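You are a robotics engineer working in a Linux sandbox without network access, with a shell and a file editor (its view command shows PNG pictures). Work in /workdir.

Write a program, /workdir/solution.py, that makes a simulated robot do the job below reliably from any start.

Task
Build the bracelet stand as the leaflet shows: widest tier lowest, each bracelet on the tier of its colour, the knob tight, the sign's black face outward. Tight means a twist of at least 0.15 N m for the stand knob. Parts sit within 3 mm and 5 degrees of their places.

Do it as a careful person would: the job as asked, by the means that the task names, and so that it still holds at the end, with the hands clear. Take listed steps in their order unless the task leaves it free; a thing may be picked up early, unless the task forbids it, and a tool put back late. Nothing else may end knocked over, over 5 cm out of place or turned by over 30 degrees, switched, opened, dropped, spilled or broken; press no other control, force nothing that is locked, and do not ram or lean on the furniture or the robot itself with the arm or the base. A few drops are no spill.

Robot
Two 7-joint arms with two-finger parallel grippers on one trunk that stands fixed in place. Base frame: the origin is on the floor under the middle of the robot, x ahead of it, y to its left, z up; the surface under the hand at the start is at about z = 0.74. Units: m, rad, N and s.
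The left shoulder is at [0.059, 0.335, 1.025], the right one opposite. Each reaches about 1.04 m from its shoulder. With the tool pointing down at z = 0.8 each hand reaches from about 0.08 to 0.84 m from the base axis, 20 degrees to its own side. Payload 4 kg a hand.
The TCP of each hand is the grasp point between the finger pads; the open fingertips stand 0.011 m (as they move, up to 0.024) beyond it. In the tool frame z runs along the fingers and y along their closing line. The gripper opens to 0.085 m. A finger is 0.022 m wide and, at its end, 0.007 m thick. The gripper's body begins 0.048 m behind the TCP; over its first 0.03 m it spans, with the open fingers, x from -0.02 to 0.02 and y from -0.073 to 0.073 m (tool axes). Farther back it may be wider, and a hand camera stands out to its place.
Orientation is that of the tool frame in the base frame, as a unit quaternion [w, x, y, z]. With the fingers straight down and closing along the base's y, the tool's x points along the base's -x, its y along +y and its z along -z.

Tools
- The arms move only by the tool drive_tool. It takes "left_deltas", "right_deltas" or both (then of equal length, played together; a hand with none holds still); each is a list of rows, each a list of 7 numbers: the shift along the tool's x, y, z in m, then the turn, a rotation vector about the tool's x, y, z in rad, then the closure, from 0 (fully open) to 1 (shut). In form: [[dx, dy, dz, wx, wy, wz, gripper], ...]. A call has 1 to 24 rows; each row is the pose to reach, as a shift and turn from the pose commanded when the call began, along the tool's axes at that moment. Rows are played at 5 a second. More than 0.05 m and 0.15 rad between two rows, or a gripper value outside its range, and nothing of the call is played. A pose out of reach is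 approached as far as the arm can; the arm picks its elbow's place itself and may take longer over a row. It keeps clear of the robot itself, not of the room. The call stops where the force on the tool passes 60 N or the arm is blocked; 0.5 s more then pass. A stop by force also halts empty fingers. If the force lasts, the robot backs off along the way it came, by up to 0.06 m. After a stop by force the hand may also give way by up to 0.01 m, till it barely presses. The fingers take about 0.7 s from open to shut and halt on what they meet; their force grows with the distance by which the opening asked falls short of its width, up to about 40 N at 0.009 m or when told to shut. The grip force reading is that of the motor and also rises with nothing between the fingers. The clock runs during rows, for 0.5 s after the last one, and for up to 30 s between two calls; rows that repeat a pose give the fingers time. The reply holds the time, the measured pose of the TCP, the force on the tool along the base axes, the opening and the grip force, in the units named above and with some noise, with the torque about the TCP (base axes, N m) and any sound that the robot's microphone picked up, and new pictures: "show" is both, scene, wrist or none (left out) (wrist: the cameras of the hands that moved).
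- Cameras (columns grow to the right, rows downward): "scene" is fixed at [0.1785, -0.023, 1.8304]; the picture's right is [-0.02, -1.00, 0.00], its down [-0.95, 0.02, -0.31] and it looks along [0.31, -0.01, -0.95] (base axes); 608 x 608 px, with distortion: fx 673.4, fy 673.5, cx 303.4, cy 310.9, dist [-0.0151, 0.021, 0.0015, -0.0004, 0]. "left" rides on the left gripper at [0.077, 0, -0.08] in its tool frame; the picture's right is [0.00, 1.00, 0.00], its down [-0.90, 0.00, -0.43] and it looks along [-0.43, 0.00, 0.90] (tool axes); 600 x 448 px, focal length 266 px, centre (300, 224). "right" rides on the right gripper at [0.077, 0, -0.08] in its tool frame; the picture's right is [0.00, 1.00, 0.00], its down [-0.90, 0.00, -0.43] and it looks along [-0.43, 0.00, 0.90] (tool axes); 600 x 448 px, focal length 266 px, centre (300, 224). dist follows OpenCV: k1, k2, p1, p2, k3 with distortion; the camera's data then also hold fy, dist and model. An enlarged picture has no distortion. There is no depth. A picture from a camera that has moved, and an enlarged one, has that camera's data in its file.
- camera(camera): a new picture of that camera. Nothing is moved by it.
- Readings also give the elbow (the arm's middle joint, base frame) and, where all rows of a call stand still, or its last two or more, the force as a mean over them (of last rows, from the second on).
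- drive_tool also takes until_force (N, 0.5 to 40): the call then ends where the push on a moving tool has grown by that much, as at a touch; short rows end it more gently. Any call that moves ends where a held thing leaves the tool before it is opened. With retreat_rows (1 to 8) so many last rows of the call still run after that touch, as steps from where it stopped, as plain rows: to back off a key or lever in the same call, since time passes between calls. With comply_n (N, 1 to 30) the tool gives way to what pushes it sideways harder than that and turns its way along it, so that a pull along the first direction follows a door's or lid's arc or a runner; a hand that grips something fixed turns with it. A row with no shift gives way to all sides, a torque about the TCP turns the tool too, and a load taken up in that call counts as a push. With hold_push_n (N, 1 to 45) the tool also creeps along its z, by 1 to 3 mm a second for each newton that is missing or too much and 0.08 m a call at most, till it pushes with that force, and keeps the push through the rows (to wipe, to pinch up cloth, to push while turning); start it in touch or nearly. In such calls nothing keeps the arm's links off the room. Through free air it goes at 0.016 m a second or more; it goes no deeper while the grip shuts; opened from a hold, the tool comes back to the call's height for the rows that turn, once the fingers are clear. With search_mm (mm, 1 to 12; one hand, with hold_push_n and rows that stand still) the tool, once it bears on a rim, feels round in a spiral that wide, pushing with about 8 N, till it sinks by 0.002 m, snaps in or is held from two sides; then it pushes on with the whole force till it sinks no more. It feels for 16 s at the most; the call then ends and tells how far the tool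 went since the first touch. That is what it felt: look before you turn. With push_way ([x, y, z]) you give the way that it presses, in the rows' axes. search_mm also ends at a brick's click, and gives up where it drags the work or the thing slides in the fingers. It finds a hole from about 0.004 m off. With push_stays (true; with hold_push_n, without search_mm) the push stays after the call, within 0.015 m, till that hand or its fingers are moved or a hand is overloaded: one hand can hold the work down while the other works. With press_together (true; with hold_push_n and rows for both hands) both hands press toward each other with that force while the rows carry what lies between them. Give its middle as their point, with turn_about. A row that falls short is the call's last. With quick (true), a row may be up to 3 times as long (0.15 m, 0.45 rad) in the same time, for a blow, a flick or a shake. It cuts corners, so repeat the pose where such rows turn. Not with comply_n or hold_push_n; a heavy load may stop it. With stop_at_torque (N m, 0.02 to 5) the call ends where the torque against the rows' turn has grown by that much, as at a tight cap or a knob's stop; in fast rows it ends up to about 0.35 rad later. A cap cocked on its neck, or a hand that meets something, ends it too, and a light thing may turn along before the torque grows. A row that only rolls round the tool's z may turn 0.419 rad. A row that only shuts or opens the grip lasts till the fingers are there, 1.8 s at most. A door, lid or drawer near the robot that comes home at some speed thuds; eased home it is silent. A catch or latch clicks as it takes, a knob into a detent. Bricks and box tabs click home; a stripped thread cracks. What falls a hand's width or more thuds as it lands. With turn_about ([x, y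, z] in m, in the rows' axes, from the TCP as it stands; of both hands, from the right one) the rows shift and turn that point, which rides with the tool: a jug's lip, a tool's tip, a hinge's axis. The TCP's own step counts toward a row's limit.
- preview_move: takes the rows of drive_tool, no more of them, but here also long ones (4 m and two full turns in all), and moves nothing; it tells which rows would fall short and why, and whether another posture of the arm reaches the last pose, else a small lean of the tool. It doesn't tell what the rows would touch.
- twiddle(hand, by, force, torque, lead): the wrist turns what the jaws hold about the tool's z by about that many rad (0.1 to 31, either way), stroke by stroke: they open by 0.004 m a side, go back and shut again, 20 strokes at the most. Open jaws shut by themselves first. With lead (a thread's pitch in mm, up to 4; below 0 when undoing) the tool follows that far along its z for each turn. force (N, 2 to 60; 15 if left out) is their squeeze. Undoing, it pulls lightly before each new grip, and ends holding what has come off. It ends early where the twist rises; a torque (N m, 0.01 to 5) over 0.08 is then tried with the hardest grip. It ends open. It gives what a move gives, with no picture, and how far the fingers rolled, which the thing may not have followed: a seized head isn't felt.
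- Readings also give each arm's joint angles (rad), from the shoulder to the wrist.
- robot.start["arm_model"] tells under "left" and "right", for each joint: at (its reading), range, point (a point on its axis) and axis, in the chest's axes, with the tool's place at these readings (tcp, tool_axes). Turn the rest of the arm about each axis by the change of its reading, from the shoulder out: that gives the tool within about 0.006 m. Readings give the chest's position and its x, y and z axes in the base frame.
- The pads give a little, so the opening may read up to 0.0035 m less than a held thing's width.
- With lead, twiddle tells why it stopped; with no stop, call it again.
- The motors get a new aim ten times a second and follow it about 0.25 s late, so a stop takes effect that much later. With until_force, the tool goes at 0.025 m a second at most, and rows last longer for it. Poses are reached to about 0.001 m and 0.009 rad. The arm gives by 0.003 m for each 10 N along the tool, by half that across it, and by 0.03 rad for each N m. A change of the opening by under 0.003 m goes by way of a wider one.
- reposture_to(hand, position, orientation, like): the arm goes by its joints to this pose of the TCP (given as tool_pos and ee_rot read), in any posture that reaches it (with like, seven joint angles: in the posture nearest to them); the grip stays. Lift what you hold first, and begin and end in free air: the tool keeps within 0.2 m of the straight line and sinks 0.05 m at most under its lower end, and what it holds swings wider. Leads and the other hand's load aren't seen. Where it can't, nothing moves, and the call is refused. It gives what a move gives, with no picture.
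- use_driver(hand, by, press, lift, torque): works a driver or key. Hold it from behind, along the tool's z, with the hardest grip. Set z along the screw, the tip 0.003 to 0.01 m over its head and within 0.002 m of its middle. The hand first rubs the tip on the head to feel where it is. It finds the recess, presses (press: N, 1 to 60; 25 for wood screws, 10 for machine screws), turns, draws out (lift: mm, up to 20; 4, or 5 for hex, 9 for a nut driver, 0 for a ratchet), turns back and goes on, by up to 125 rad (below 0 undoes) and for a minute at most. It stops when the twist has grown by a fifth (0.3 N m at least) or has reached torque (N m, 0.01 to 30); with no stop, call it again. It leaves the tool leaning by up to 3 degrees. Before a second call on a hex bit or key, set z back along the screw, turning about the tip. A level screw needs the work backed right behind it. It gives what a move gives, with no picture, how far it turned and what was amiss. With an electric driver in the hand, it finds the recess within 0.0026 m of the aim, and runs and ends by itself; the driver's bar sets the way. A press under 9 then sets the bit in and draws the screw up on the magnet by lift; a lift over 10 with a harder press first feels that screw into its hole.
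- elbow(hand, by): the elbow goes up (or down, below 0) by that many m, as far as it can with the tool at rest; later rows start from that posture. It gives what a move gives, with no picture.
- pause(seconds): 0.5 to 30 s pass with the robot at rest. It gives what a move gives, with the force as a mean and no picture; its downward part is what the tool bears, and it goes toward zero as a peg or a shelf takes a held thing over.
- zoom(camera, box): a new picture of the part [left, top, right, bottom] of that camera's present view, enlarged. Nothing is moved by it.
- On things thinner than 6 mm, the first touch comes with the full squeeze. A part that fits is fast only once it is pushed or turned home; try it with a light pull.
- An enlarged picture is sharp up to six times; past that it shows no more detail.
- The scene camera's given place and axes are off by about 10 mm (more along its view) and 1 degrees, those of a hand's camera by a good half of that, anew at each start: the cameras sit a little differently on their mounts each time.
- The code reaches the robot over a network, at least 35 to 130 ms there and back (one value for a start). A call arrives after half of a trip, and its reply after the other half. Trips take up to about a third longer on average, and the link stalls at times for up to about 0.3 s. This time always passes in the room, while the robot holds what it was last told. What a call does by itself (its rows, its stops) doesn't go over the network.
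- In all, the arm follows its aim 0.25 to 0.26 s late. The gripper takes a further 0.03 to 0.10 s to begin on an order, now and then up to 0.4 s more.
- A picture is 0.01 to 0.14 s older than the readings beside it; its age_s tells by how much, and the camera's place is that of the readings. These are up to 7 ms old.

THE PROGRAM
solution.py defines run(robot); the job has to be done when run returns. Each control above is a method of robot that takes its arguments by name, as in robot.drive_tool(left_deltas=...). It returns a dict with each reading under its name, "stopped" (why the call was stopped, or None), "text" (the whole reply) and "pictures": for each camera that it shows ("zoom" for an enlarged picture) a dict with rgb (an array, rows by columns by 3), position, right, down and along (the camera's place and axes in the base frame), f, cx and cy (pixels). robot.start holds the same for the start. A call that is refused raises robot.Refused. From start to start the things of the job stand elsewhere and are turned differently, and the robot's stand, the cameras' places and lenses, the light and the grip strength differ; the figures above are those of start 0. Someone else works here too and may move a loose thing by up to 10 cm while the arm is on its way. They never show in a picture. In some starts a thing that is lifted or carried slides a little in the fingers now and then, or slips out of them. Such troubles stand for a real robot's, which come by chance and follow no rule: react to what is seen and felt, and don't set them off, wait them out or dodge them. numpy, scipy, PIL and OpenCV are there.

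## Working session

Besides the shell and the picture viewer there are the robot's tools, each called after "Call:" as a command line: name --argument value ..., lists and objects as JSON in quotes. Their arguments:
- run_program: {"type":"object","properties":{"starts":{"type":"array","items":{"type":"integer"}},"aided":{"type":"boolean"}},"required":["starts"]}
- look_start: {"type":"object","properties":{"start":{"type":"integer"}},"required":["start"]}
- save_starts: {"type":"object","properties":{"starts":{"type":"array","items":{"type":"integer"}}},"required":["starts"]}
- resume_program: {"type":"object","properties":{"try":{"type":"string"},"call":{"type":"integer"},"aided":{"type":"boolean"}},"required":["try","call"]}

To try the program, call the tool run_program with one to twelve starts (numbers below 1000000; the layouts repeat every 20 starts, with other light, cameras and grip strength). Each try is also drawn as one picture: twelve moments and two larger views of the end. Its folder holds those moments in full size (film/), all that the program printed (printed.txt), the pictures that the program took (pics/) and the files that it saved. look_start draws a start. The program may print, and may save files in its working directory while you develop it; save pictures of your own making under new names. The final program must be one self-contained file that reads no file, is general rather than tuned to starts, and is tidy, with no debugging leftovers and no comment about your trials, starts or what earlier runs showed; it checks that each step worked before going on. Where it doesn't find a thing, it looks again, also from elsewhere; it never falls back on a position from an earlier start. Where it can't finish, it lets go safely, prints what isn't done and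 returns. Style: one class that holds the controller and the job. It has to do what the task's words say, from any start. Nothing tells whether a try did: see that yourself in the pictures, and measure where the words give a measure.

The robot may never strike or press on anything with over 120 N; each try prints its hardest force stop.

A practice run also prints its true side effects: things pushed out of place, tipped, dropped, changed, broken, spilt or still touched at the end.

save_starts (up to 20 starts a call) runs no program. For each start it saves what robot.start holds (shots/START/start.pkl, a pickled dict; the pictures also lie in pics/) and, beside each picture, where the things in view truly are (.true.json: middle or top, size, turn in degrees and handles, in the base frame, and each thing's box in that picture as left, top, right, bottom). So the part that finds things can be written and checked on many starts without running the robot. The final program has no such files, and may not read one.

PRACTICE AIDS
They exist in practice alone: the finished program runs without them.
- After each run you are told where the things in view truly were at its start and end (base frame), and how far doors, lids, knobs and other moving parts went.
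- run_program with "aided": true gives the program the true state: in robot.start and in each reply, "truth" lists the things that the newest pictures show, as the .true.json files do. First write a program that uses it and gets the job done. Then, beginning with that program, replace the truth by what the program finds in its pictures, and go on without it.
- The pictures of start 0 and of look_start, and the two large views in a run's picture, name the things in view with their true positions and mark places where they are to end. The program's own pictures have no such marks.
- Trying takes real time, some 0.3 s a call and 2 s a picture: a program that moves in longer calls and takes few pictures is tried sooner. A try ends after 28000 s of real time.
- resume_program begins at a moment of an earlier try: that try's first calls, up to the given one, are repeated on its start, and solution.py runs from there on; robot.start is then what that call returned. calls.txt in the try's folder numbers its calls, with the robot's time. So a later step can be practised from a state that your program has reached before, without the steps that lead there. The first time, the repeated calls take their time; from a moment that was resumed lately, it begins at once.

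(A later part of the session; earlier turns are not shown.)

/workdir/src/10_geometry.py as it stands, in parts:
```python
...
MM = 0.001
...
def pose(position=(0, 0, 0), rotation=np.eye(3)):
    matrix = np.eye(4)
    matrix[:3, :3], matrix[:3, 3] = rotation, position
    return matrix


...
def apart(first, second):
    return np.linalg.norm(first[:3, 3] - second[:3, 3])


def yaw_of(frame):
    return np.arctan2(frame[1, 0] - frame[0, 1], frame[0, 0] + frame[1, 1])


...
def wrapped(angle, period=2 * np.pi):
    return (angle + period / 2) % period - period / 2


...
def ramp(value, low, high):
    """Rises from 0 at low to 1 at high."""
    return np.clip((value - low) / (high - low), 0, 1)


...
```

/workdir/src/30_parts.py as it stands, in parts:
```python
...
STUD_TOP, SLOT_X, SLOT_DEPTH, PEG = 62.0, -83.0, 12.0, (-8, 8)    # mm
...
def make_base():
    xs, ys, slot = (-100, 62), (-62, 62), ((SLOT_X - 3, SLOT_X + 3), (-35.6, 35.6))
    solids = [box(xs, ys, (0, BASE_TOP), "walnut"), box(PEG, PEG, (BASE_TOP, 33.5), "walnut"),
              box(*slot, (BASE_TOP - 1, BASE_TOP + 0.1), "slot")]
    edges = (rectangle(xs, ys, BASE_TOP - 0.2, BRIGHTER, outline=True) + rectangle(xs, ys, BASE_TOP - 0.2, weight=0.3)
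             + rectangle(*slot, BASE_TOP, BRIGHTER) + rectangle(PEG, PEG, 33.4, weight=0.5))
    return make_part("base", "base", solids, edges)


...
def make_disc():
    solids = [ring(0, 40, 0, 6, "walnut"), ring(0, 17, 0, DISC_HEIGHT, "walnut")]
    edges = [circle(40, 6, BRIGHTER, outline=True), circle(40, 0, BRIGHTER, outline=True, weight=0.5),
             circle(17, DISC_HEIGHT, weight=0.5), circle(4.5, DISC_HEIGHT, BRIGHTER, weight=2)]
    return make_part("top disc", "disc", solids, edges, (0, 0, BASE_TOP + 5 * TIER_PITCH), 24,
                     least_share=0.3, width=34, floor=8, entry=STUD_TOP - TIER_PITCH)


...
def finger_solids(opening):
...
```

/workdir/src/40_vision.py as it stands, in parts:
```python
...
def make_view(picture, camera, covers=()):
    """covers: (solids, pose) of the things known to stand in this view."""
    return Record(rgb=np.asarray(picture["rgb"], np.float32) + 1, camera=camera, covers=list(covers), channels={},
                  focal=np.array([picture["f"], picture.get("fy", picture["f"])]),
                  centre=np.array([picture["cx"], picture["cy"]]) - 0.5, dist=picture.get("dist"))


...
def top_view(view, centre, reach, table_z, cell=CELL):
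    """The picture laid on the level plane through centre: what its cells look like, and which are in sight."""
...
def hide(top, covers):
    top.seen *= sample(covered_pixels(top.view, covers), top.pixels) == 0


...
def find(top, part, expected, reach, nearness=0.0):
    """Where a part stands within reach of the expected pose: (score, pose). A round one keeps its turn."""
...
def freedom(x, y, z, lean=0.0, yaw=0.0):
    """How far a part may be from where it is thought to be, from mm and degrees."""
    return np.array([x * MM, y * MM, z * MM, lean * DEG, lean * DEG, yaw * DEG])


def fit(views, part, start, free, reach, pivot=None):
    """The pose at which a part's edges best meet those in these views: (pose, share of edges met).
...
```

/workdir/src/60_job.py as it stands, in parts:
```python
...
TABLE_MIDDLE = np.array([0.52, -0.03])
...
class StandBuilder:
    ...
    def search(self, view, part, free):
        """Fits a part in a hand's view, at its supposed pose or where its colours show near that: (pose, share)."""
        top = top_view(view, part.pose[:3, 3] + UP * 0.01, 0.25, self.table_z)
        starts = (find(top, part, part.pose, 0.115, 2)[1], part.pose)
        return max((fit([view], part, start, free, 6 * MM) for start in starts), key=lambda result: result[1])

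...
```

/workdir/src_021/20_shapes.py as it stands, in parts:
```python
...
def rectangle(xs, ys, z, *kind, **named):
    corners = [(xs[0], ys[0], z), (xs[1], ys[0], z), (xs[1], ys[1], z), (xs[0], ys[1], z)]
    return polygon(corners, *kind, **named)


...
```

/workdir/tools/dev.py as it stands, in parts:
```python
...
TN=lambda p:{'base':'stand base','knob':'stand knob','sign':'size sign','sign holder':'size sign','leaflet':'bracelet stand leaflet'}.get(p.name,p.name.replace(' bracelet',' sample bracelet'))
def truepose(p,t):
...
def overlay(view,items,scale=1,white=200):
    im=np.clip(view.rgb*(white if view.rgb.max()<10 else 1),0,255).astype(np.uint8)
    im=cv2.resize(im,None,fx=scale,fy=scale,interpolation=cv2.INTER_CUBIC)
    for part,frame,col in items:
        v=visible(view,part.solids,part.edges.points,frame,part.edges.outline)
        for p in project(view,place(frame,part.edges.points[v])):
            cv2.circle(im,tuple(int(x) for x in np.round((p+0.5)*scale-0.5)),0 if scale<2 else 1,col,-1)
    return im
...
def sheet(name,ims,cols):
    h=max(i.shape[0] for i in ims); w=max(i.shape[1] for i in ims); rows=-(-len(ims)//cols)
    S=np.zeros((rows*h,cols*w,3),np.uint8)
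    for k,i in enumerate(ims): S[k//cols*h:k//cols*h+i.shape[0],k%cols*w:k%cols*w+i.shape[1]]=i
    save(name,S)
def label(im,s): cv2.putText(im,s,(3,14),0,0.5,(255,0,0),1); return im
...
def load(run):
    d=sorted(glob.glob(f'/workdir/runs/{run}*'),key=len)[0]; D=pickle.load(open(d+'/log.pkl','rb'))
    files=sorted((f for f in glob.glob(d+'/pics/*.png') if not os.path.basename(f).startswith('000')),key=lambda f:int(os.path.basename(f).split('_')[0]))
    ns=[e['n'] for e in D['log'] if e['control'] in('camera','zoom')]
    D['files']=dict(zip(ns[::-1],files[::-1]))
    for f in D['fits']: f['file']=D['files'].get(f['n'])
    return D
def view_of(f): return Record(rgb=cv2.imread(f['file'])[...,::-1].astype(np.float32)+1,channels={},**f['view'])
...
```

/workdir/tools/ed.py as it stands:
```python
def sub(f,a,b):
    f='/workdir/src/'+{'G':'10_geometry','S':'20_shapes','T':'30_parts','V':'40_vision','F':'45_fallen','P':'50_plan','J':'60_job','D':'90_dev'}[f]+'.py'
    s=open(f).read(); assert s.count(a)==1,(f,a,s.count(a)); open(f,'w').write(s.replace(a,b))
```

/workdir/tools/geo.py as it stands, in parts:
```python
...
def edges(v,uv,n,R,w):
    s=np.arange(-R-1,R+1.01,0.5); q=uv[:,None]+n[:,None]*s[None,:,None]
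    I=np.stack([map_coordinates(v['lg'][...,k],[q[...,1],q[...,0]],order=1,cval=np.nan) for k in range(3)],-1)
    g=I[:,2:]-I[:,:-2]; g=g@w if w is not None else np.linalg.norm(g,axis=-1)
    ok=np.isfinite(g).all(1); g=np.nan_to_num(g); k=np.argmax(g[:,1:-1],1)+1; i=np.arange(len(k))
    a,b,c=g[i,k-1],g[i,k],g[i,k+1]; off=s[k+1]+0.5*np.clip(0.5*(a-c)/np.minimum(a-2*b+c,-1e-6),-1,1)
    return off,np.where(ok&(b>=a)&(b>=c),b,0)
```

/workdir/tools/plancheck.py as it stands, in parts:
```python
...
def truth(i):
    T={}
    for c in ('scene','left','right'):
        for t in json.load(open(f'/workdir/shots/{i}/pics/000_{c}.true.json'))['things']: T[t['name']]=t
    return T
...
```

```bash
cd /workdir && python3 - <<'E'
import glob,re,collections,numpy as np
S=collections.defaultdict(list)
for f in glob.glob('runs/019_*/dev.txt')+glob.glob('runs/029_*/dev.txt'):
    L=open(f).read().split('\n')
    for a,b in zip(L,L[1:]):
        m=re.search(r'fit (.*) pic \d+ share ([\d.]+)',a)
        if not m: continue
        k=m.group(1).split()[-1]
        if ' measure ' in b: S[k,'measure'].append(float(m.group(2)))
        if ' measure_held ' in b: S[k,'held'].append(float(m.group(2)))
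        if ' inspect ' in b and '!!' not in b: S[k,'inspect'].append(float(m.group(2)))
for k in sorted(S): print(k,len(S[k]),np.sort(S[k])[:8],np.median(S[k]))
E
cat exp/drops2.py
```

```text
('bracelet', 'held') 95 [0.6  0.63 0.64 0.65 0.67 0.67 0.68 0.68] 0.82
('bracelet', 'inspect') 108 [0.73 0.73 0.74 0.74 0.76 0.76 0.76 0.77] 0.86
('bracelet', 'measure') 95 [0.68 0.69 0.7  0.71 0.72 0.73 0.73 0.73] 0.83
('disc', 'held') 20 [0.96 0.96 0.96 0.96 0.96 0.96 0.97 0.97] 0.98
('disc', 'inspect') 19 [0.53 0.53 0.55 0.56 0.58 0.59 0.59 0.61] 0.62
('disc', 'measure') 19 [0.72 0.78 0.79 0.79 0.79 0.79 0.81 0.82] 0.83
('knob', 'held') 21 [0.49 0.51 0.51 0.51 0.51 0.54 0.54 0.57] 0.66
('knob', 'inspect') 18 [0.63 0.68 0.76 0.82 0.84 0.9  0.91 0.91] 0.9299999999999999
('knob', 'measure') 20 [0.48 0.7  0.71 0.73 0.74 0.74 0.75 0.75] 0.8
('sign', 'inspect') 18 [0.75 0.76 0.86 0.91 0.93 0.95 0.95 0.95] 0.97
('sign', 'measure') 22 [0.73 0.77 0.78 0.78 0.79 0.81 0.81 0.83] 0.83
('tier', 'held') 105 [0.7  0.72 0.82 0.83 0.86 0.86 0.87 0.87] 0.94
('tier', 'inspect') 97 [0.64 0.82 0.86 0.88 0.89 0.89 0.89 0.9 ] 1.0
('tier', 'measure') 109 [0.92 0.92 0.93 0.93 0.93 0.93 0.93 0.93] 0.96
def drop(b,hand,part,rng):
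    b.lower(hand,-0.025,20); here=part.pose[:3,3].copy()
    others=[t for t in b.things if t.pose is not None and t is not part and t.kind not in('leaflet',) and t.pose[0,3]<0.66 and apart(t.pose,part.pose)<0.3]
    goal=b.commanded[hand]
    if part.kind in('knob','sign') or not others:
        spot=here+(b.base.pose[:3,3]-here)*rng.uniform(0,0.5); spot[2]=b.table_z+rng.uniform(0.07,0.16)
        if part.kind=='knob': goal=goal@pose(rotation=turn((0,rng.uniform(0.25,0.6)*rng.choice([-1,1]),0)))
    else:
        o=others[rng.integers(len(others))]; a=rng.uniform(0,6.28)
        spot=o.pose[:3,3]+np.array([np.cos(a),np.sin(a),0])*(rng.uniform(0.04,0.08)+0.03*(o is b.base)); spot[2]=b.table_z+rng.uniform(0.08,0.14)
    b.travel(hand,shifted(goal,spot-here))
    b.held=None; b.opening[hand]=min(b.width(hand)+0.012,FULL_OPENING); part.lost=True
    b.play(hand,[shifted(b.commanded[hand],rng.normal(0,0.005,3)*i) for i in (1,2,3)])
def experiment(b):
    b.prepare(); b.survey(); rng=np.random.default_rng(int(abs(b.base.pose[0,3]*1e4+b.base.pose[1,3]*1e3)))
    k=rng.permutation(5); real=b.handle
    def handle(part):
        hand,grasp,seat=b.plan(part,HANDS); b.measure(hand,part,part.pose@grasp)
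        t=DEV.truth[TN(part)]; say('#### recovered',part.name,'setbacks',part.setbacks,'tilt',t['tilt'],t['foot_top_z'],err(part,part.pose))
    b.handle=handle
    for part in (b.sign,b.knob,b.bracelets[k[1]],b.tiers[k[0]],b.sign,b.knob):
        if part.lost or part.pose is None: continue
        try:
            b.stand_back(); part.setbacks=0; b.stage(part); say('==== drop',part.name)
            hand,grasp,seat=b.fetch(part,b.plan); drop(b,hand,part,rng); part.setbacks=1; b.failures[hand]=1
            b.park(hand); b.call('camera',camera='scene'); t=DEV.truth[TN(part)]
            say('#### fell',part.name,'at',t['centre'],'tilt',t['tilt'],'yaw',t['yaw'],t['foot_top_z'])
            if t['centre'][2]>0.7: b.retried(part.name,b.mount_part,part)
        except RuntimeError as e: say('!! exp',e)
    b.stand_back()
DEV_ATTEMPTS,DEV_STATES=4,False
```

```bash
cd /workdir && cat > /tmp/a.py <<'E'
exec(open('/workdir/tools/dev.py').read())
D=load('029_start327'); F=[f for f in D['fits'] if f['n']==99 and f['part']=='base']
v=view_of(F[0]); B=make_base()
ims=[label(overlay(v,[(B,f['found'],(255,0,0))],1.3),'%.2f'%f['share']) for f in F[:2]]
sheet('/tmp/s.png',ims,2)
E
python3 /tmp/a.py; cat src/20_shapes.py; cat tools/cases.py
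```

```text
# ---------------------------------------------------------------- shapes (given in mm)

def ring(inner, outer, bottom, top, material=None):
    return Record(low=np.array([-outer, -outer, bottom]) * MM, high=np.array([outer, outer, top]) * MM,
                  radii=(inner * MM if inner else -1.0, outer * MM), material=material)


def box(xs, ys, zs, material=None):
    low, high = np.sort(np.array([xs, ys, zs], float) * MM).T
    return Record(low=low, high=high, radii=None, material=material)


def inside(solids, points, grown=0.0):
    result = np.zeros(points.shape[:-1], bool)
    radius = np.hypot(points[..., 0], points[..., 1])
    for solid in solids:
        within = ((points > solid.low - grown) & (points < solid.high + grown)).all(-1)
        if solid.radii:
            within &= (radius > solid.radii[0] - grown) & (radius < solid.radii[1] + grown)
        result |= within
    return result


def skin(solid, spacing):
    """Points that cover a solid's surface."""
    axes = [np.linspace(a, b, int(np.ceil((b - a) / spacing)) + 1) for a, b in zip(solid.low, solid.high)]
    points = np.stack(np.meshgrid(*axes), -1).reshape(-1, 3)
    return points[inside([solid], points, 0.2 * MM) & ~inside([solid], points, -spacing)]


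def cloud(solids, spacing):
    return np.vstack([skin(solid, spacing) for solid in solids])


def coloured_dots(solids, spacing=1.4 * MM):
    """Surface points, each with the index of its material."""
    materials = list(dict.fromkeys(solid.material for solid in solids))
    skins = [skin(solid, spacing) for solid in solids]
    labels = [np.full(len(points), materials.index(solid.material)) for solid, points in zip(solids, skins)]
    return Record(points=np.vstack(skins), labels=np.concatenate(labels), materials=materials)


def masked(dots, points):
    """The dots, with points of no particular look that may cover them."""
    return Record(points=np.vstack([dots.points, points]), materials=dots.materials,
                  labels=np.r_[dots.labels, np.full(len(points), len(dots.materials))])


# Channels: logarithms of red, green and blue, and the texture that marks braided cord.
ANY = np.zeros(4)
BRIGHTER = np.array([0.4, 0.4, 0.4, 0.0])
SMOOTHER = np.array([0.0, 0.0, 0.0, -1.0])


def edge(points, tangents, face, contrast=ANY, outline=False, weight=1):
    """Points along an edge, running anticlockwise round the face (given by its normal) whose rim it is.

    contrast is the way the picture's channels change outward across it (none: any way).
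    An outline edge counts only where it is part of the silhouette.
    """
    count = len(points)
    return Record(points=points * MM, tangents=tangents, face=np.tile(face, (count, 1)),
                  contrast=np.tile(contrast, (count, 1)), outline=np.full(count, outline),
                  weight=np.full(count, float(weight)))


def colour_step(inner, outer):
    step = np.log(outer) - np.log(inner)
    step -= step.mean()
    return np.r_[step / np.linalg.norm(step), 0] / min(np.linalg.norm(step) * 1.5, 1)


def circle(radius, height, *kind, **named):
    angle = np.linspace(0, 2 * np.pi, int(np.clip(radius * 4, 32, 140)), endpoint=False)
    cos, sin = np.cos(angle), np.sin(angle)
    return edge(np.c_[radius * cos, radius * sin, height + 0 * cos], np.c_[-sin, cos, 0 * cos], UP, *kind, **named)


def polygon(corners, *kind, **named):
    corners = np.array(corners, float)
    sides = np.roll(corners, -1, 0) - corners
    edges = []
    for corner, side in zip(corners, sides):
        along = np.linspace(0.12, 0.88, int(np.clip(np.linalg.norm(side) / 1.5, 10, 40)))
        tangents = np.tile(unit(side), (len(along), 1))
        edges.append(edge(corner + np.outer(along, side), tangents, unit(np.cross(*sides[:2])), *kind, **named))
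    return edges


def rectangle(xs, ys, z, *kind, **named):
    corners = [(xs[0], ys[0], z), (xs[1], ys[0], z), (xs[1], ys[1], z), (xs[0], ys[1], z)]
    return polygon(corners, *kind, **named)


def joined(edges):
    return Record(**{key: np.concatenate([getattr(e, key) for e in edges]) for key in vars(edges[0])})


exec(open('/workdir/tools/dev.py').read())
def cases(run='020'):
    out=[]
    for d in sorted(glob.glob(f'/workdir/runs/{run}_*')):
        if not os.path.exists(d+'/cases.pkl'): continue
        D=load(os.path.basename(d))
        for c in pickle.load(open(d+'/cases.pkl','rb')):
            c['run']=d[-3:]; c['files']=D['files']; c['t']=c['truth'][TN(PARTS[c['part']])]; c['kind']=PARTS[c['part']].kind; out.append(c)
    return out
def vw(c,b): return view_of(dict(file=c['files'][b['n']],view=b['view']))
def title(c): return '%s %s t%d'%(c['run'],c['part'],c['t']['tilt'])
```

View /tmp/s.png

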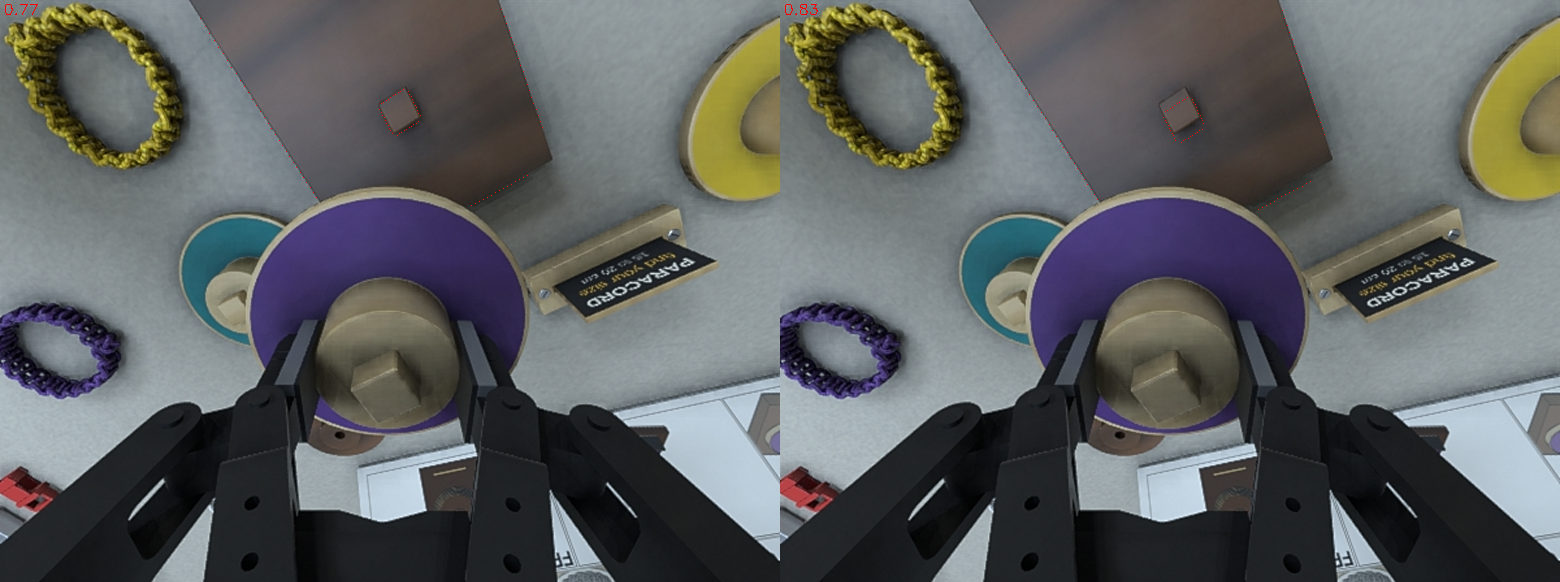

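```bash
cd /workdir && cat > /tmp/pw.py <<'E'
exec(open('/workdir/tools/dev.py').read())
import sys
def base(w):
    B=make_base(); peg=np.abs(B.edges.points[:,:2]).max(1)<0.009; B.edges.weight=np.where(peg,w,B.edges.weight); return B
Bs={w:base(w) for w in (0.5,1,1.5,2.5)}
for d in sorted(glob.glob('/workdir/runs/019_*')+glob.glob('/workdir/runs/029_*')+glob.glob('/workdir/runs/018_*'))[int(sys.argv[1])::2]:
    if not os.path.exists(d+'/log.pkl'): continue
    D=load(os.path.basename(d)); F=[f for f in D['fits'] if f['part']=='base']
    if not F: continue
    n=F[0]['n']; F=[f for f in F if f['n']==n]; v=view_of(F[0]); out=[]
    for w,B in Bs.items():
        R=sorted((fit([v],B,f['start'],f['free'],f['reach']) for f in F),key=lambda r:-(r[1]-5*apart(r[0],F[0]['start'])))
        other=[r for r in R if apart(r[0],R[0][0])>2*MM]
        out.append('%.1f %.2f/%.2f'%(np.linalg.norm((R[0][0]-F[0]['truth'])[:2,3])*1e3,R[0][1],other[0][1] if other else 0))
    print(d[-12:],*out,sep=' | ',flush=True)
E
(python3 /tmp/pw.py 0 > /tmp/o0 & python3 /tmp/pw.py 1 > /tmp/o1; wait; cat /tmp/o0 /tmp/o1)
```

```text
018_start100 | 0.5 0.81/0.00 | 0.5 0.77/0.00 | 0.5 0.69/0.00 | 0.5 0.67/0.00
018_start102 | 0.3 0.91/0.00 | 0.3 0.89/0.00 | 0.3 0.87/0.00 | 0.3 0.85/0.00
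018_start104 | 0.3 0.92/0.00 | 0.3 0.85/0.00 | 0.3 0.82/0.00 | 0.3 0.76/0.00
018_start107 | 1.5 0.84/0.00 | 1.5 0.81/0.00 | 1.5 0.77/0.00 | 1.5 0.76/0.00
018_start114 | 0.5 0.94/0.00 | 0.5 0.88/0.00 | 0.7 0.90/0.00 | 0.8 0.85/0.00
018_start116 | 8.9 0.63/0.00 | 8.9 0.58/0.00 | 8.9 0.55/0.00 | 8.9 0.48/0.00
019_start100 | 0.6 0.77/0.39 | 0.6 0.74/0.35 | 0.6 0.73/0.32 | 0.6 0.71/0.28
019_start102 | 0.2 0.90/0.20 | 0.2 0.87/0.20 | 0.2 0.84/0.22 | 0.2 0.80/0.24
019_start105 | 0.3 0.76/0.61 | 1.0 0.74/0.57 | 1.1 0.74/0.52 | 1.1 0.73/0.52
019_start112 | 0.3 0.77/0.26 | 0.3 0.72/0.06 | 0.3 0.66/0.05 | 0.3 0.60/0.06
019_start116 | 0.2 0.86/0.23 | 0.2 0.85/0.27 | 0.2 0.83/0.32 | 0.2 0.81/0.33
019_start118 | 1.7 0.91/0.81 | 1.7 0.87/0.69 | 1.7 0.83/0.60 | 1.7 0.78/0.47
029_start204 | 0.2 0.89/0.83 | 0.2 0.83/0.71 | 0.2 0.78/0.63 | 0.2 0.72/0.53
029_start220 | 0.4 0.80/0.36 | 0.4 0.75/0.33 | 0.4 0.70/0.30 | 0.4 0.67/0.26
029_start318 | 1.0 0.86/0.11 | 1.0 0.79/0.10 | 1.0 0.75/0.10 | 1.0 0.66/0.11
029_start354 | 0.4 0.79/0.01 | 0.4 0.75/0.02 | 0.4 0.72/0.07 | 0.4 0.71/0.08
018_start101 | 0.6 0.91/0.00 | 0.6 0.85/0.00 | 0.7 0.82/0.00 | 0.9 0.88/0.00
018_start103 | 0.5 0.97/0.00 | 0.5 0.92/0.00 | 1.1 0.96/0.00 | 1.2 0.98/0.00
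018_start106 | 1.1 0.72/0.00 | 1.1 0.66/0.00 | 1.2 0.64/0.00 | 1.3 0.59/0.00
018_start110 | 0.3 0.90/0.00 | 0.3 0.82/0.00 | 0.3 0.77/0.00 | 0.3 0.76/0.00
018_start115 | 1.0 0.77/0.00 | 1.0 0.77/0.00 | 1.0 0.77/0.00 | 0.9 0.76/0.00
018_start117 | 0.3 0.93/0.00 | 0.4 0.88/0.00 | 0.4 0.85/0.00 | 0.4 0.82/0.00
019_start101 | 0.5 0.93/0.08 | 0.5 0.86/0.09 | 0.5 0.84/0.08 | 0.9 0.81/0.33
019_start104 | 0.1 0.85/0.62 | 0.7 0.86/0.53 | 0.7 0.82/0.46 | 0.7 0.81/0.36
019_start106 | 1.4 0.68/0.02 | 1.4 0.67/0.03 | 1.4 0.64/0.04 | 1.4 0.64/0.05
019_start115 | 2.2 0.73/0.58 | 0.8 0.65/0.51 | 0.8 0.64/0.45 | 0.8 0.48/0.36
019_start117 | 0.7 0.88/0.81 | 0.7 0.87/0.70 | 0.7 0.85/0.61 | 1.6 0.68/0.50
019_start119 | 0.2 0.94/0.09 | 0.3 0.91/0.10 | 0.3 0.90/0.09 | 0.3 0.79/0.11
029_start206 | 1.5 0.61/0.03 | 1.4 0.66/0.07 | 1.4 0.69/0.09 | 1.3 0.77/0.10
029_start311 | 0.2 0.99/0.74 | 0.2 0.98/0.70 | 0.2 0.97/0.68 | 0.2 0.94/0.25
029_start327 | 4.7 0.83/0.77 | 0.8 0.73/0.72 | 0.8 0.72/0.63 | 0.7 0.69/0.51
029_start356 | 16.3 0.13/0.15 | 16.3 0.14/0.16 | 16.3 0.15/0.16 | 16.3 0.16/0.15
```

```bash
cd /workdir && python3 - <<'E'
exec(open('/workdir/tools/ed.py').read())
sub('T','rectangle(PEG, PEG, 33.4, weight=0.5))','rectangle(PEG, PEG, 33.4, weight=1.5))')
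E
cat > tools/overviews.py <<'E'
# exec after dev.py: overview(run dir, k) -> calibrated views of the k-th survey of a side-camera run, with truth
def quat_pose(r,h):
    w,x,y,z=r[h+'_ee_rot']; return pose(r[h+'_tool_pos'],Rotation.from_quat([x,y,z,w]).as_matrix())
def surveys(run):
    D=load(run); d=os.path.dirname(os.path.dirname(next(iter(D['files'].values()))))
    st=sorted(glob.glob(d+'/state_*.pkl'),key=lambda f:int(f.split('_')[-1][:-4]))
    V=pickle.load(open(st[0],'rb')); mount=V['vars']['mount']; tz=V['vars']['table_z']; R={}; truth={}; out=[]; cur=[]
    for e in D['log']:
        R.update(e['reply']); t=e['reply'].get('truth') or []
        for x in (t if isinstance(t,list) else t['things']): truth[x['name']]=x
        if e['control']=='camera':
            c=e['args']['camera']
            if c=='scene': out.append(dict(n=e['n'],tz=tz,truth=dict(truth),views=[(D['files'][e['n']],mount[c],[])]))
            elif quat_pose(R,c)[2,3]>1.17 and abs(quat_pose(R,c)[1,3])>0.15:
                T=quat_pose(R,c); cur.append((D['files'][e['n']],T@mount[c],[(finger_solids(R[c+'_grip_width']),T)]))
                if c=='right': out.append(dict(n=e['n'],tz=tz,truth=dict(truth),views=cur)); cur=[]
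    return out
def opened(file,cam,covers):
    p=json.load(open(file[:-3]+'json')); p['rgb']=cv2.imread(file)[...,::-1]; return make_view(p,cam,covers)
E
cat > /tmp/wt.py <<'E'
exec(open('/workdir/tools/dev.py').read()); exec(open('/workdir/tools/overviews.py').read())
import sys
old=material_maps
def new(rgb,rough,seen):
    m=old(rgb,rough,seen)
    hue, saturation, value = cv2.split(cv2.cvtColor(rgb, cv2.COLOR_RGB2HSV))
    plain = np.where(seen & (saturation < 0.14) & (value > 0.45), value, 1.0)
    lit = value / (cv2.medianBlur(np.uint8(np.clip(plain, 0, 2) * 127), 111) / np.float32(127))
    def tint(middle, width, least):
        off = 180 - np.abs(np.abs(hue - middle) - 180)
        return ramp(off, width + 6, width) * ramp(saturation, least - 0.08, least + 0.04)
    dark = ramp(lit, 0.95, 0.83) * ramp(lit, 0.12, 0.2) * ramp(saturation, 0.62, 0.52)
    m['new']=np.float32(dark*np.max([tint(15,20,0.1),tint(315,50,0.05)*ramp(saturation,0.3,0.2),0.6*ramp(saturation,0.3,0.2)],0))
    return m
material_maps=new
runs=[os.path.basename(d) for d in sorted(glob.glob('/workdir/runs/029_*')+glob.glob('/workdir/runs/019_*'))]
for run in runs[int(sys.argv[1])::2]:
    for S in surveys(run)[1:2]:
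        for a in S['views']:
            v=opened(*a); top=top_view(v,np.r_[TABLE_MIDDLE,S['tz']+0.012],0.66,S['tz']); out=[]
            for k in (0,1):
                if k: top.maps['walnut']=top.maps['new']
                seen=top.seen.copy()
                for P in (make_base(),make_disc()):
                    T=truepose(P,S['truth'][TN(P)]); sc,fr=find(top,P,pose((*TABLE_MIDDLE,S['tz'])),0.6,0.5)
                    e=lambda fr:'%3.0f %+4.0f'%(apart(fr,T)*1e3,np.degrees(wrapped(yaw_of(fr)-yaw_of(T))) if P.kind=='base' else 0)
                    out.append('%.2f %s'%(sc,e(fr)))
                    if P.kind=='base':
                        if k: g,sh=fit([v],P,fr,freedom(8,8,0.3,0,5),9*MM); out.append('fit %.2f %s'%(sh,e(g)))
                        hide(top,[(P.solids,T)])
                top.seen=seen
            print(run[-3:],a[0].split('_')[-1][:4],*out,sep=' | ',flush=True)
E
(python3 /tmp/wt.py 0 > /tmp/o0 2>&1 & python3 /tmp/wt.py 1 > /tmp/o1 2>&1; wait; cat /tmp/o0 /tmp/o1)
```

```text
100 | scen | 0.71   3   +0 | 0.93   0   +0 | 0.70   3   +0 | fit 0.70   0   +0 | 0.90   0   +0
102 | scen | 0.70   1   +0 | 0.95   2   +0 | 0.53   5   +0 | fit 0.91   1   -0 | 0.92   2   +0
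105 | scen | 0.54   4   +0 | 0.86   2   +0 | 0.66   4   +0 | fit 0.72   1   +0 | 0.92   1   +0
112 | scen | 0.83   1   -3 | 0.94   3   +0 | 0.82   1   +3 | fit 0.76   1   +0 | 0.92   3   +0
116 | scen | 0.51   3   +0 | 0.82   2   +0 | 0.52   1   +0 | fit 0.72   1   +0 | 0.91   2   +0
118 | scen | 0.59   4   +0 | 0.88   0   +0 | 0.64   4   +0 | fit 0.63   2   +1 | 0.90   2   +0
204 | scen | 0.64   3   +0 | 0.84   1   +0 | 0.63   1   +0 | fit 0.71   1   -0 | 0.88   1   +0
220 | left | 0.43   5   +0 | 0.63 513   +0 | 0.72   5   +0 | fit 0.73   0   +0 | 0.63 513   +0
220 | righ | 0.84   5   +0 | 0.90   0   +0 | 0.73   3   +0 | fit 0.94   2   +0 | 0.89   2   +0
318 | left | 0.58   6   +0 | 0.58 495   +0 | 0.77   6   +0 | fit 0.76   0   +0 | 0.56 495   +0
318 | righ | 0.84   1   +0 | 0.91   0   +0 | 0.76   1   +0 | fit 0.73   1   +0 | 0.78   2   +0
354 | left | 0.41   8   +4 | 0.69 352   +0 | 0.60   8   +4 | fit 0.70   4   +0 | 0.63   9   +0
354 | righ | 0.71   2   -2 | 0.93   2   +0 | 0.59   4   +4 | fit 0.90   1   +0 | 0.88   2   +0
101 | scen | 0.78   2   -3 | 0.95   4   +0 | 0.67   2   -3 | fit 0.72   0   -0 | 0.94   4   +0
104 | scen | 0.70   4   +0 | 0.90   2   +0 | 0.74   2   +0 | fit 0.70   1   -0 | 0.90   2   +0
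106 | scen | 0.77   1   +2 | 0.93   1   +0 | 0.71   2   +2 | fit 0.77   1   -0 | 0.89   2   +0
115 | scen | 0.76   4   +2 | 0.94   1   +0 | 0.69   3   +2 | fit 0.70   0   +1 | 0.91   3   +0
117 | scen | 0.74   3   +0 | 0.93   2   +0 | 0.77   1   +0 | fit 0.72   1   +0 | 0.92   2   +0
119 | scen | 0.78   2   +2 | 0.88   1   +0 | 0.61   0   +2 | fit 0.85   1   +0 | 0.94   1   +0
206 | scen | 0.77   1   +2 | 0.95   1   +0 | 0.62   2   +2 | fit 0.82   0   +0 | 0.89   1   +0
311 | left | 0.44   6   -3 | 0.75 432   +0 | 0.55   8   -3 | fit 0.64   4   +0 | 0.74 432   +0
311 | righ | 0.76   2   +3 | 0.77   3   +0 | 0.69   2   +3 | fit 0.73   1   +0 | 0.79   3   +0
327 | left | 0.51   6   +0 | 0.51 478   +0 | 0.70   6   +0 | fit 0.70   4   +3 | 0.50 477   +0
327 | righ | 0.79   2   +0 | 0.72   2   +0 | 0.76   2   +0 | fit 0.79   1   -0 | 0.63   1   +0
356 | left | 0.26   5   +0 | 0.64 469   +0 | 0.41   5   +0 | fit 0.76   2   +0 | 0.63 469   +0
356 | righ | 0.49  17  +12 | 0.77   1   +0 | 0.48  17  +12 | fit 0.32  18  +11 | 0.89   1   +0
```

```bash
cd /workdir && python3 - <<'E'
s=open('/tmp/wt.py').read()
a=s.index("    m['new']="); b=s.index("    return m")
s=s[:a]+"    m['new']=np.float32(np.maximum(m['walnut'],dark*tint(320,40,0.05)*ramp(saturation,0.3,0.2)))\n"+s[b:]
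s=s.replace("for P in (make_base(),make_disc()):","for P in (make_base(),):")
open('/tmp/wt.py','w').write(s)
E
(python3 /tmp/wt.py 0 > /tmp/o0 2>&1 & python3 /tmp/wt.py 1 > /tmp/o1 2>&1; wait; cat /tmp/o0 /tmp/o1)
```

```text
100 | scen | 0.71   3   +0 | 0.81   3   +0 | fit 0.70   0   +0
102 | scen | 0.70   1   +0 | 0.72   1   +0 | fit 0.92   1   -0
105 | scen | 0.54   4   +0 | 0.72   4   +0 | fit 0.72   1   +0
112 | scen | 0.83   1   -3 | 0.87   1   -3 | fit 0.74   1   +0
116 | scen | 0.51   3   +0 | 0.64   3   +0 | fit 0.73   1   +0
118 | scen | 0.59   4   +0 | 0.70   4   +0 | fit 0.63   2   +1
204 | scen | 0.64   3   +0 | 0.77   3   +0 | fit 0.71   1   -0
220 | left | 0.43   5   +0 | 0.72   5   +0 | fit 0.72   0   +0
220 | righ | 0.84   5   +0 | 0.84   5   +0 | fit 0.93   2   +0
318 | left | 0.58   6   +0 | 0.80   6   +0 | fit 0.76   0   +0
318 | righ | 0.84   1   +0 | 0.84   1   +0 | fit 0.73   1   +0
354 | left | 0.41   8   +4 | 0.59   8   +4 | fit 0.70   4   +0
354 | righ | 0.71   2   -2 | 0.73   2   -2 | fit 0.90   1   +0
101 | scen | 0.78   2   -3 | 0.80   2   -3 | fit 0.72   0   -0
104 | scen | 0.70   4   +0 | 0.80   4   +0 | fit 0.70   1   -0
106 | scen | 0.77   1   +2 | 0.86   1   +2 | fit 0.78   1   -0
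115 | scen | 0.76   4   +2 | 0.79   4   +2 | fit 0.70   0   +1
117 | scen | 0.74   3   +0 | 0.83   1   +0 | fit 0.72   1   +0
119 | scen | 0.78   2   +2 | 0.82   2   +2 | fit 0.85   1   +0
206 | scen | 0.77   1   +2 | 0.80   1   +2 | fit 0.81   0   +0
311 | left | 0.44   6   -3 | 0.56   6   -3 | fit 0.65   4   +0
311 | righ | 0.76   2   +3 | 0.78   2   +3 | fit 0.73   1   +0
327 | left | 0.51   6   +0 | 0.70   6   +0 | fit 0.70   4   +3
327 | righ | 0.79   2   +0 | 0.82   2   +0 | fit 0.79   1   -0
356 | left | 0.26   5   +0 | 0.48   5   +0 | fit 0.76   2   +0
356 | righ | 0.49  17  +12 | 0.49  17  +12 | fit 0.32  18  +11
```

```bash
cd /workdir && ls -t /tmp/*.py | head -30 | tr '\n' ' '; grep -l 'pose_of_lost\|whereabouts' /tmp/*.py; cat exp/drops.py; cat src/10_geometry.py | sed -n 1,114p
```

```text
/tmp/wt.py /tmp/pw.py /tmp/a.py /tmp/w.py /tmp/lf4.py /tmp/lf3.py /tmp/lf2.py /tmp/lf.py /tmp/ov.py /tmp/ov2.py /tmp/s.py /tmp/cal.py /tmp/turn.py /tmp/six.py /tmp/d.py /tmp/kn.py /tmp/loc.py /tmp/refit.py /tmp/kz.py /tmp/e.py /tmp/loc2.py /tmp/v.py /tmp/k19.py /tmp/s114.py /tmp/sh.py /tmp/tw2.py /tmp/tw.py /tmp/yaw.py /tmp/s116.py /tmp/arm.py /tmp/loc.py
/tmp/six.py
def side_view(b,hand,spot,eyes):
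    opts=[(aimed(spot,yaw,tilt*DEG,d),rank*0.7+c) for yaw in np.arange(0,360,15)*DEG for rank,tilt in enumerate((15,3,-10)) for d,c in ((0.21,0),(0.3,1.5))]
    tools,costs=(np.array(c) for c in zip(*opts))
    arm=posture(hand,tools); costs=costs+arm.effort+0.2*np.abs(arm.roll-posture(hand,b.commanded[hand]).roll)
    rays=tools[:,:3,:3]@CAMERA_AXIS
    for e in eyes: costs+=4*ramp(rays@e,0.55,1)
    sight=CAMERA_PLACE+np.outer(np.arange(0,0.15,0.005),CAMERA_AXIS)
    crowd=crowding(b.heights(),np.vstack([hand_cloud(FULL_OPENING),sight]))
    return tools[cheapest(costs,lambda i:crowd(hand,tools[i]))]
def bare(v): return dict(n=v.n,view={k:x for k,x in vars(v).items() if k not in('rgb','channels','n')})
def experiment(b):
    b.prepare(); b.survey(); rng=np.random.default_rng(int(abs(b.base.pose[0,3]*1e4+b.base.pose[1,3]*1e3))); cases=[]
    k=rng.permutation(5)
    for part in (b.knob,b.sign,b.tiers[k[0]],b.bracelets[k[1]],b.disc,b.tiers[k[2]],b.tiers[k[3]]):
        try:
            b.stand_back(); before=b.survey(); say('==== drop',part.name)
            hand,grasp,seat=b.fetch(part,b.plan)
            b.lower(hand,-0.025,20); here=part.pose[:3,3].copy()
            others=[t for t in b.things if t.pose is not None and t is not part and t.kind not in('leaflet',) and t.pose[0,3]<0.66 and apart(t.pose,part.pose)<0.3]
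            if part.kind in('knob','sign') or not others:
                spot=here+(b.base.pose[:3,3]-here)*rng.uniform(0,0.6); spot[2]=b.table_z+rng.uniform(0.07,0.2)
            else:
                o=others[rng.integers(len(others))]; a=rng.uniform(0,6.28)
                spot=o.pose[:3,3]+np.array([np.cos(a),np.sin(a),0])*(rng.uniform(0.02,0.08)+0.03*(o is b.base)); spot[2]=b.table_z+rng.uniform(0.08,0.2)
            b.travel(hand,shifted(b.commanded[hand],spot-here))
            b.held=None; b.opening[hand]=min(b.width(hand)+0.012,FULL_OPENING); part.pose=None
            b.play(hand,[shifted(b.commanded[hand],rng.normal(0,0.008,3)*i) for i in (1,2,3)])
            b.park(hand); fell=part; b.things.remove(part)
            after=b.survey(); t=DEV.truth[TN(part)]; c=np.array(t['centre'])
            say('#### fell',part.name,'from',r1(spot*1e3,0),'at',t['centre'],'tilt',t['tilt'],'yaw',t['yaw'],t['foot_top_z'])
            case=dict(part=part.name,spot=spot,before=bare(before),after=bare(after),table_z=b.table_z,poses={t.name:t.pose for t in b.things},views=[],zooms=[])
            hand='left' if c[1]>0 else 'right'; eyes=[]
            if c[2]>0.7:
                part.pose=pose(c-part.cloud.mean(0))
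                for _ in range(3):
                    b.travel(hand,side_view(b,hand,c+rng.normal(0,0.004,3),eyes)); v=b.look(hand); eyes.append(v.camera[:3,2])
                    case['views'].append(bare(changed(v,covers=[(finger_solids(b.width(hand)),b.tool(hand))]))); case['zooms'].append(bare(b.closer(hand,v,part)))
                case['truth']=dict(DEV.truth); cases.append(case); pickle.dump(cases,open('cases.pkl','wb'))
            b.things.append(part)
            if t['tilt']>5 or t['foot_top_z'][0]>0.745: part.mounted=True
        except RuntimeError as e: say('!! exp',e)
        if part not in b.things: b.things.append(part)
    b.stand_back()
"""Builds the bracelet stand: five tiers with their bracelets, top disc, knob and sign.

Parts are found in the scene camera's picture, measured with the hand cameras by fitting
their edges, and moved along paths planned on a height map of the table. Lengths are in
metres and poses are 4 x 4 matrices in the base frame, unless a name or comment says mm.
"""
from contextlib import suppress
from functools import lru_cache
from itertools import zip_longest
from types import SimpleNamespace as Record

import cv2
import numpy as np
from scipy.ndimage import gaussian_filter1d, grey_closing, uniform_filter1d
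from scipy.optimize import least_squares
from scipy.spatial.transform import Rotation

MM = 0.001
DEG = np.pi / 180
UP = np.array([0.0, 0.0, 1.0])
HANDS = ("left", "right")


# ---------------------------------------------------------------- poses

def unit(vectors):
    return vectors / np.maximum(np.linalg.norm(vectors, axis=-1, keepdims=True), 1e-9)


def dot(first, second):
    return (first * second).sum(-1)


def turn(vector):
    return Rotation.from_rotvec(vector).as_matrix()


def turn_vector(rotation):
    return Rotation.from_matrix(rotation).as_rotvec()


def pose(position=(0, 0, 0), rotation=np.eye(3)):
    matrix = np.eye(4)
    matrix[:3, :3], matrix[:3, 3] = rotation, position
    return matrix


def upright(position, yaw):
    return pose(position, turn(UP * yaw))


def inverse(frame):
    return np.linalg.inv(frame)


def place(frame, points):
    return np.asarray(points) @ frame[:3, :3].T + frame[:3, 3]


def shifted(frames, shift):
    result = np.array(frames)
    result[..., :3, 3] += shift
    return result


def nudged(frame, step):
    """The frame after a shift and a turn along its own axes."""
    return frame @ pose(step[:3], turn(step[3:]))


def difference(first, second):
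    """The shift and turn from the first frame to the second, along the first's axes."""
    between = inverse(first) @ second
    return np.r_[between[:3, 3], turn_vector(between[:3, :3])]


def apart(first, second):
    return np.linalg.norm(first[:3, 3] - second[:3, 3])


def yaw_of(frame):
    return np.arctan2(frame[1, 0] - frame[0, 1], frame[0, 0] + frame[1, 1])


def lean_of(frame):
    return np.arccos(np.clip(frame[2, 2], -1, 1))


def wrapped(angle, period=2 * np.pi):
    return (angle + period / 2) % period - period / 2


def highest(finds):
    """Of pairs that begin with a score, the one with the highest."""
    return max(finds, key=lambda find: find[0])


def ramp(value, low, high):
    """Rises from 0 at low to 1 at high."""
    return np.clip((value - low) / (high - low), 0, 1)


POINTING_DOWN = np.diag([-1.0, 1.0, -1.0])


def attitude(yaw, tilt=0.0):
    """A tool pointing down, tilted about its closing line away from its camera, then yawed."""
    return turn(UP * yaw) @ turn([0, -tilt, 0]) @ POINTING_DOWN


def tool_yaw(tool):
    return yaw_of(tool[:3, :3] @ POINTING_DOWN)
```

```bash
cd /workdir && cat /tmp/loc.py; echo ------; cat /tmp/six.py
```

```text
exec(open('/workdir/tools/cases.py').read())
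import sys
PARTS['leaflet']=make_leaflet()
def known(c): return [changed(PARTS[n],pose=p) for n,p in c['poses'].items() if p is not None]
for c in cases():
    part=changed(PARTS[c['part']],lost=pose(c['spot'])); v=vw(c,c['after']); z=c['table_z']; th=known(c)
    v.covers=[(t.solids,t.pose) for t in th if t.kind=='leaflet']
    top=weigh(top_view(v,np.r_[TABLE_MIDDLE,z+0.012],0.66,z),part,[t for t in th if t.kind!='leaflet'])
    heights=np.maximum(height_map(np.vstack([place(t.pose,t.cloud) for t in th if t.kind!='leaflet'])),z)
    out=[]
    for e in (vw(c,c['before']),None):
        s,spot=whereabouts(top,part,heights,e); d=spot-c['t']['centre']; out.append('%.2f %s %s'%(s,r1(d*1e3,0).ljust(16),'BAD' if np.linalg.norm(d[:2])>0.03 else '   '))
    far=np.linalg.norm(top.points[...,:2]-c['t']['centre'][:2],axis=-1)>0.1
    for g in top.gains.values(): g*=far
    print(title(c).ljust(26),*out,'absent: %.2f %.2f'%(whereabouts(top,part,heights,vw(c,c['before']))[0],whereabouts(top,part,heights)[0]),'fell %.0f'%(np.linalg.norm(c['spot'][:2]-c['t']['centre'][:2])*1e3))
------
exec(open('/workdir/tools/cases.py').read())
import sys
PARTS['leaflet']=make_leaflet()
def known(c): return [changed(PARTS[n],pose=p) for n,p in c['poses'].items() if p is not None]
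ims=[]; rng=np.random.default_rng(0)
for c in cases():
    if c['kind'] not in sys.argv[1]: continue
    part=changed(PARTS[c['part']],pose=pose(c['spot'])); z=c['table_z']; al=known(c); t0=time.time(); th=[t for t in al if t.kind!='leaflet']
    v=vw(c,c['after']); v.covers=[(t.solids,t.pose) for t in al if t.kind=='leaflet']
    heights=np.maximum(height_map(np.vstack([place(t.pose,t.cloud) for t in th])),z)
    s,spot=whereabouts(weigh(top_view(v,np.r_[TABLE_MIDDLE,z+0.012],0.66,z),part,th),part,heights,vw(c,c['before']))
    part.pose=pose(spot); centre=place(part.pose,part.middle)
    views=[vw(c,b) for b in c['views']]; zooms=[vw(c,b) for b in c['zooms']]
    cell=0.0007 if part.kind=='knob' else CELL
    tops=[weigh(top_view(v,centre,70*cell,z,cell),part,th) for v in views]
    try: f=pose_of_lost(tops,zooms,part,z)
    except RuntimeError as x: print(title(c),x); continue
    e=place(f,part.middle)-c['t']['centre']
    more='letters '+r1([max(lettering(v,part,g) for v in zooms) for g in (f,f@pose(2*part.middle,turn((np.pi,0,0))))],3) if part.kind=='sign' else ''
    print(title(c).ljust(24),'s %.2f'%s,r1((centre-c['t']['centre'])*1e3,0).ljust(14),'err',r1(e*1e3,0),'lean %.0f'%np.degrees(lean_of(f)),more,'%.0fs'%(time.time()-t0),flush=True)
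    pickle.dump(f,open('/tmp/f_%s_%s.pkl'%(c['run'],c['part']),'wb'))
    for v in views: ims.append(label(crop(v,[(part,f,(0,255,0))],np.array(c['t']['centre']),1.5*np.abs(part.cloud[:,:2]).max()+0.008,200),title(c)))
sheet(sys.argv[2],ims,9)
```

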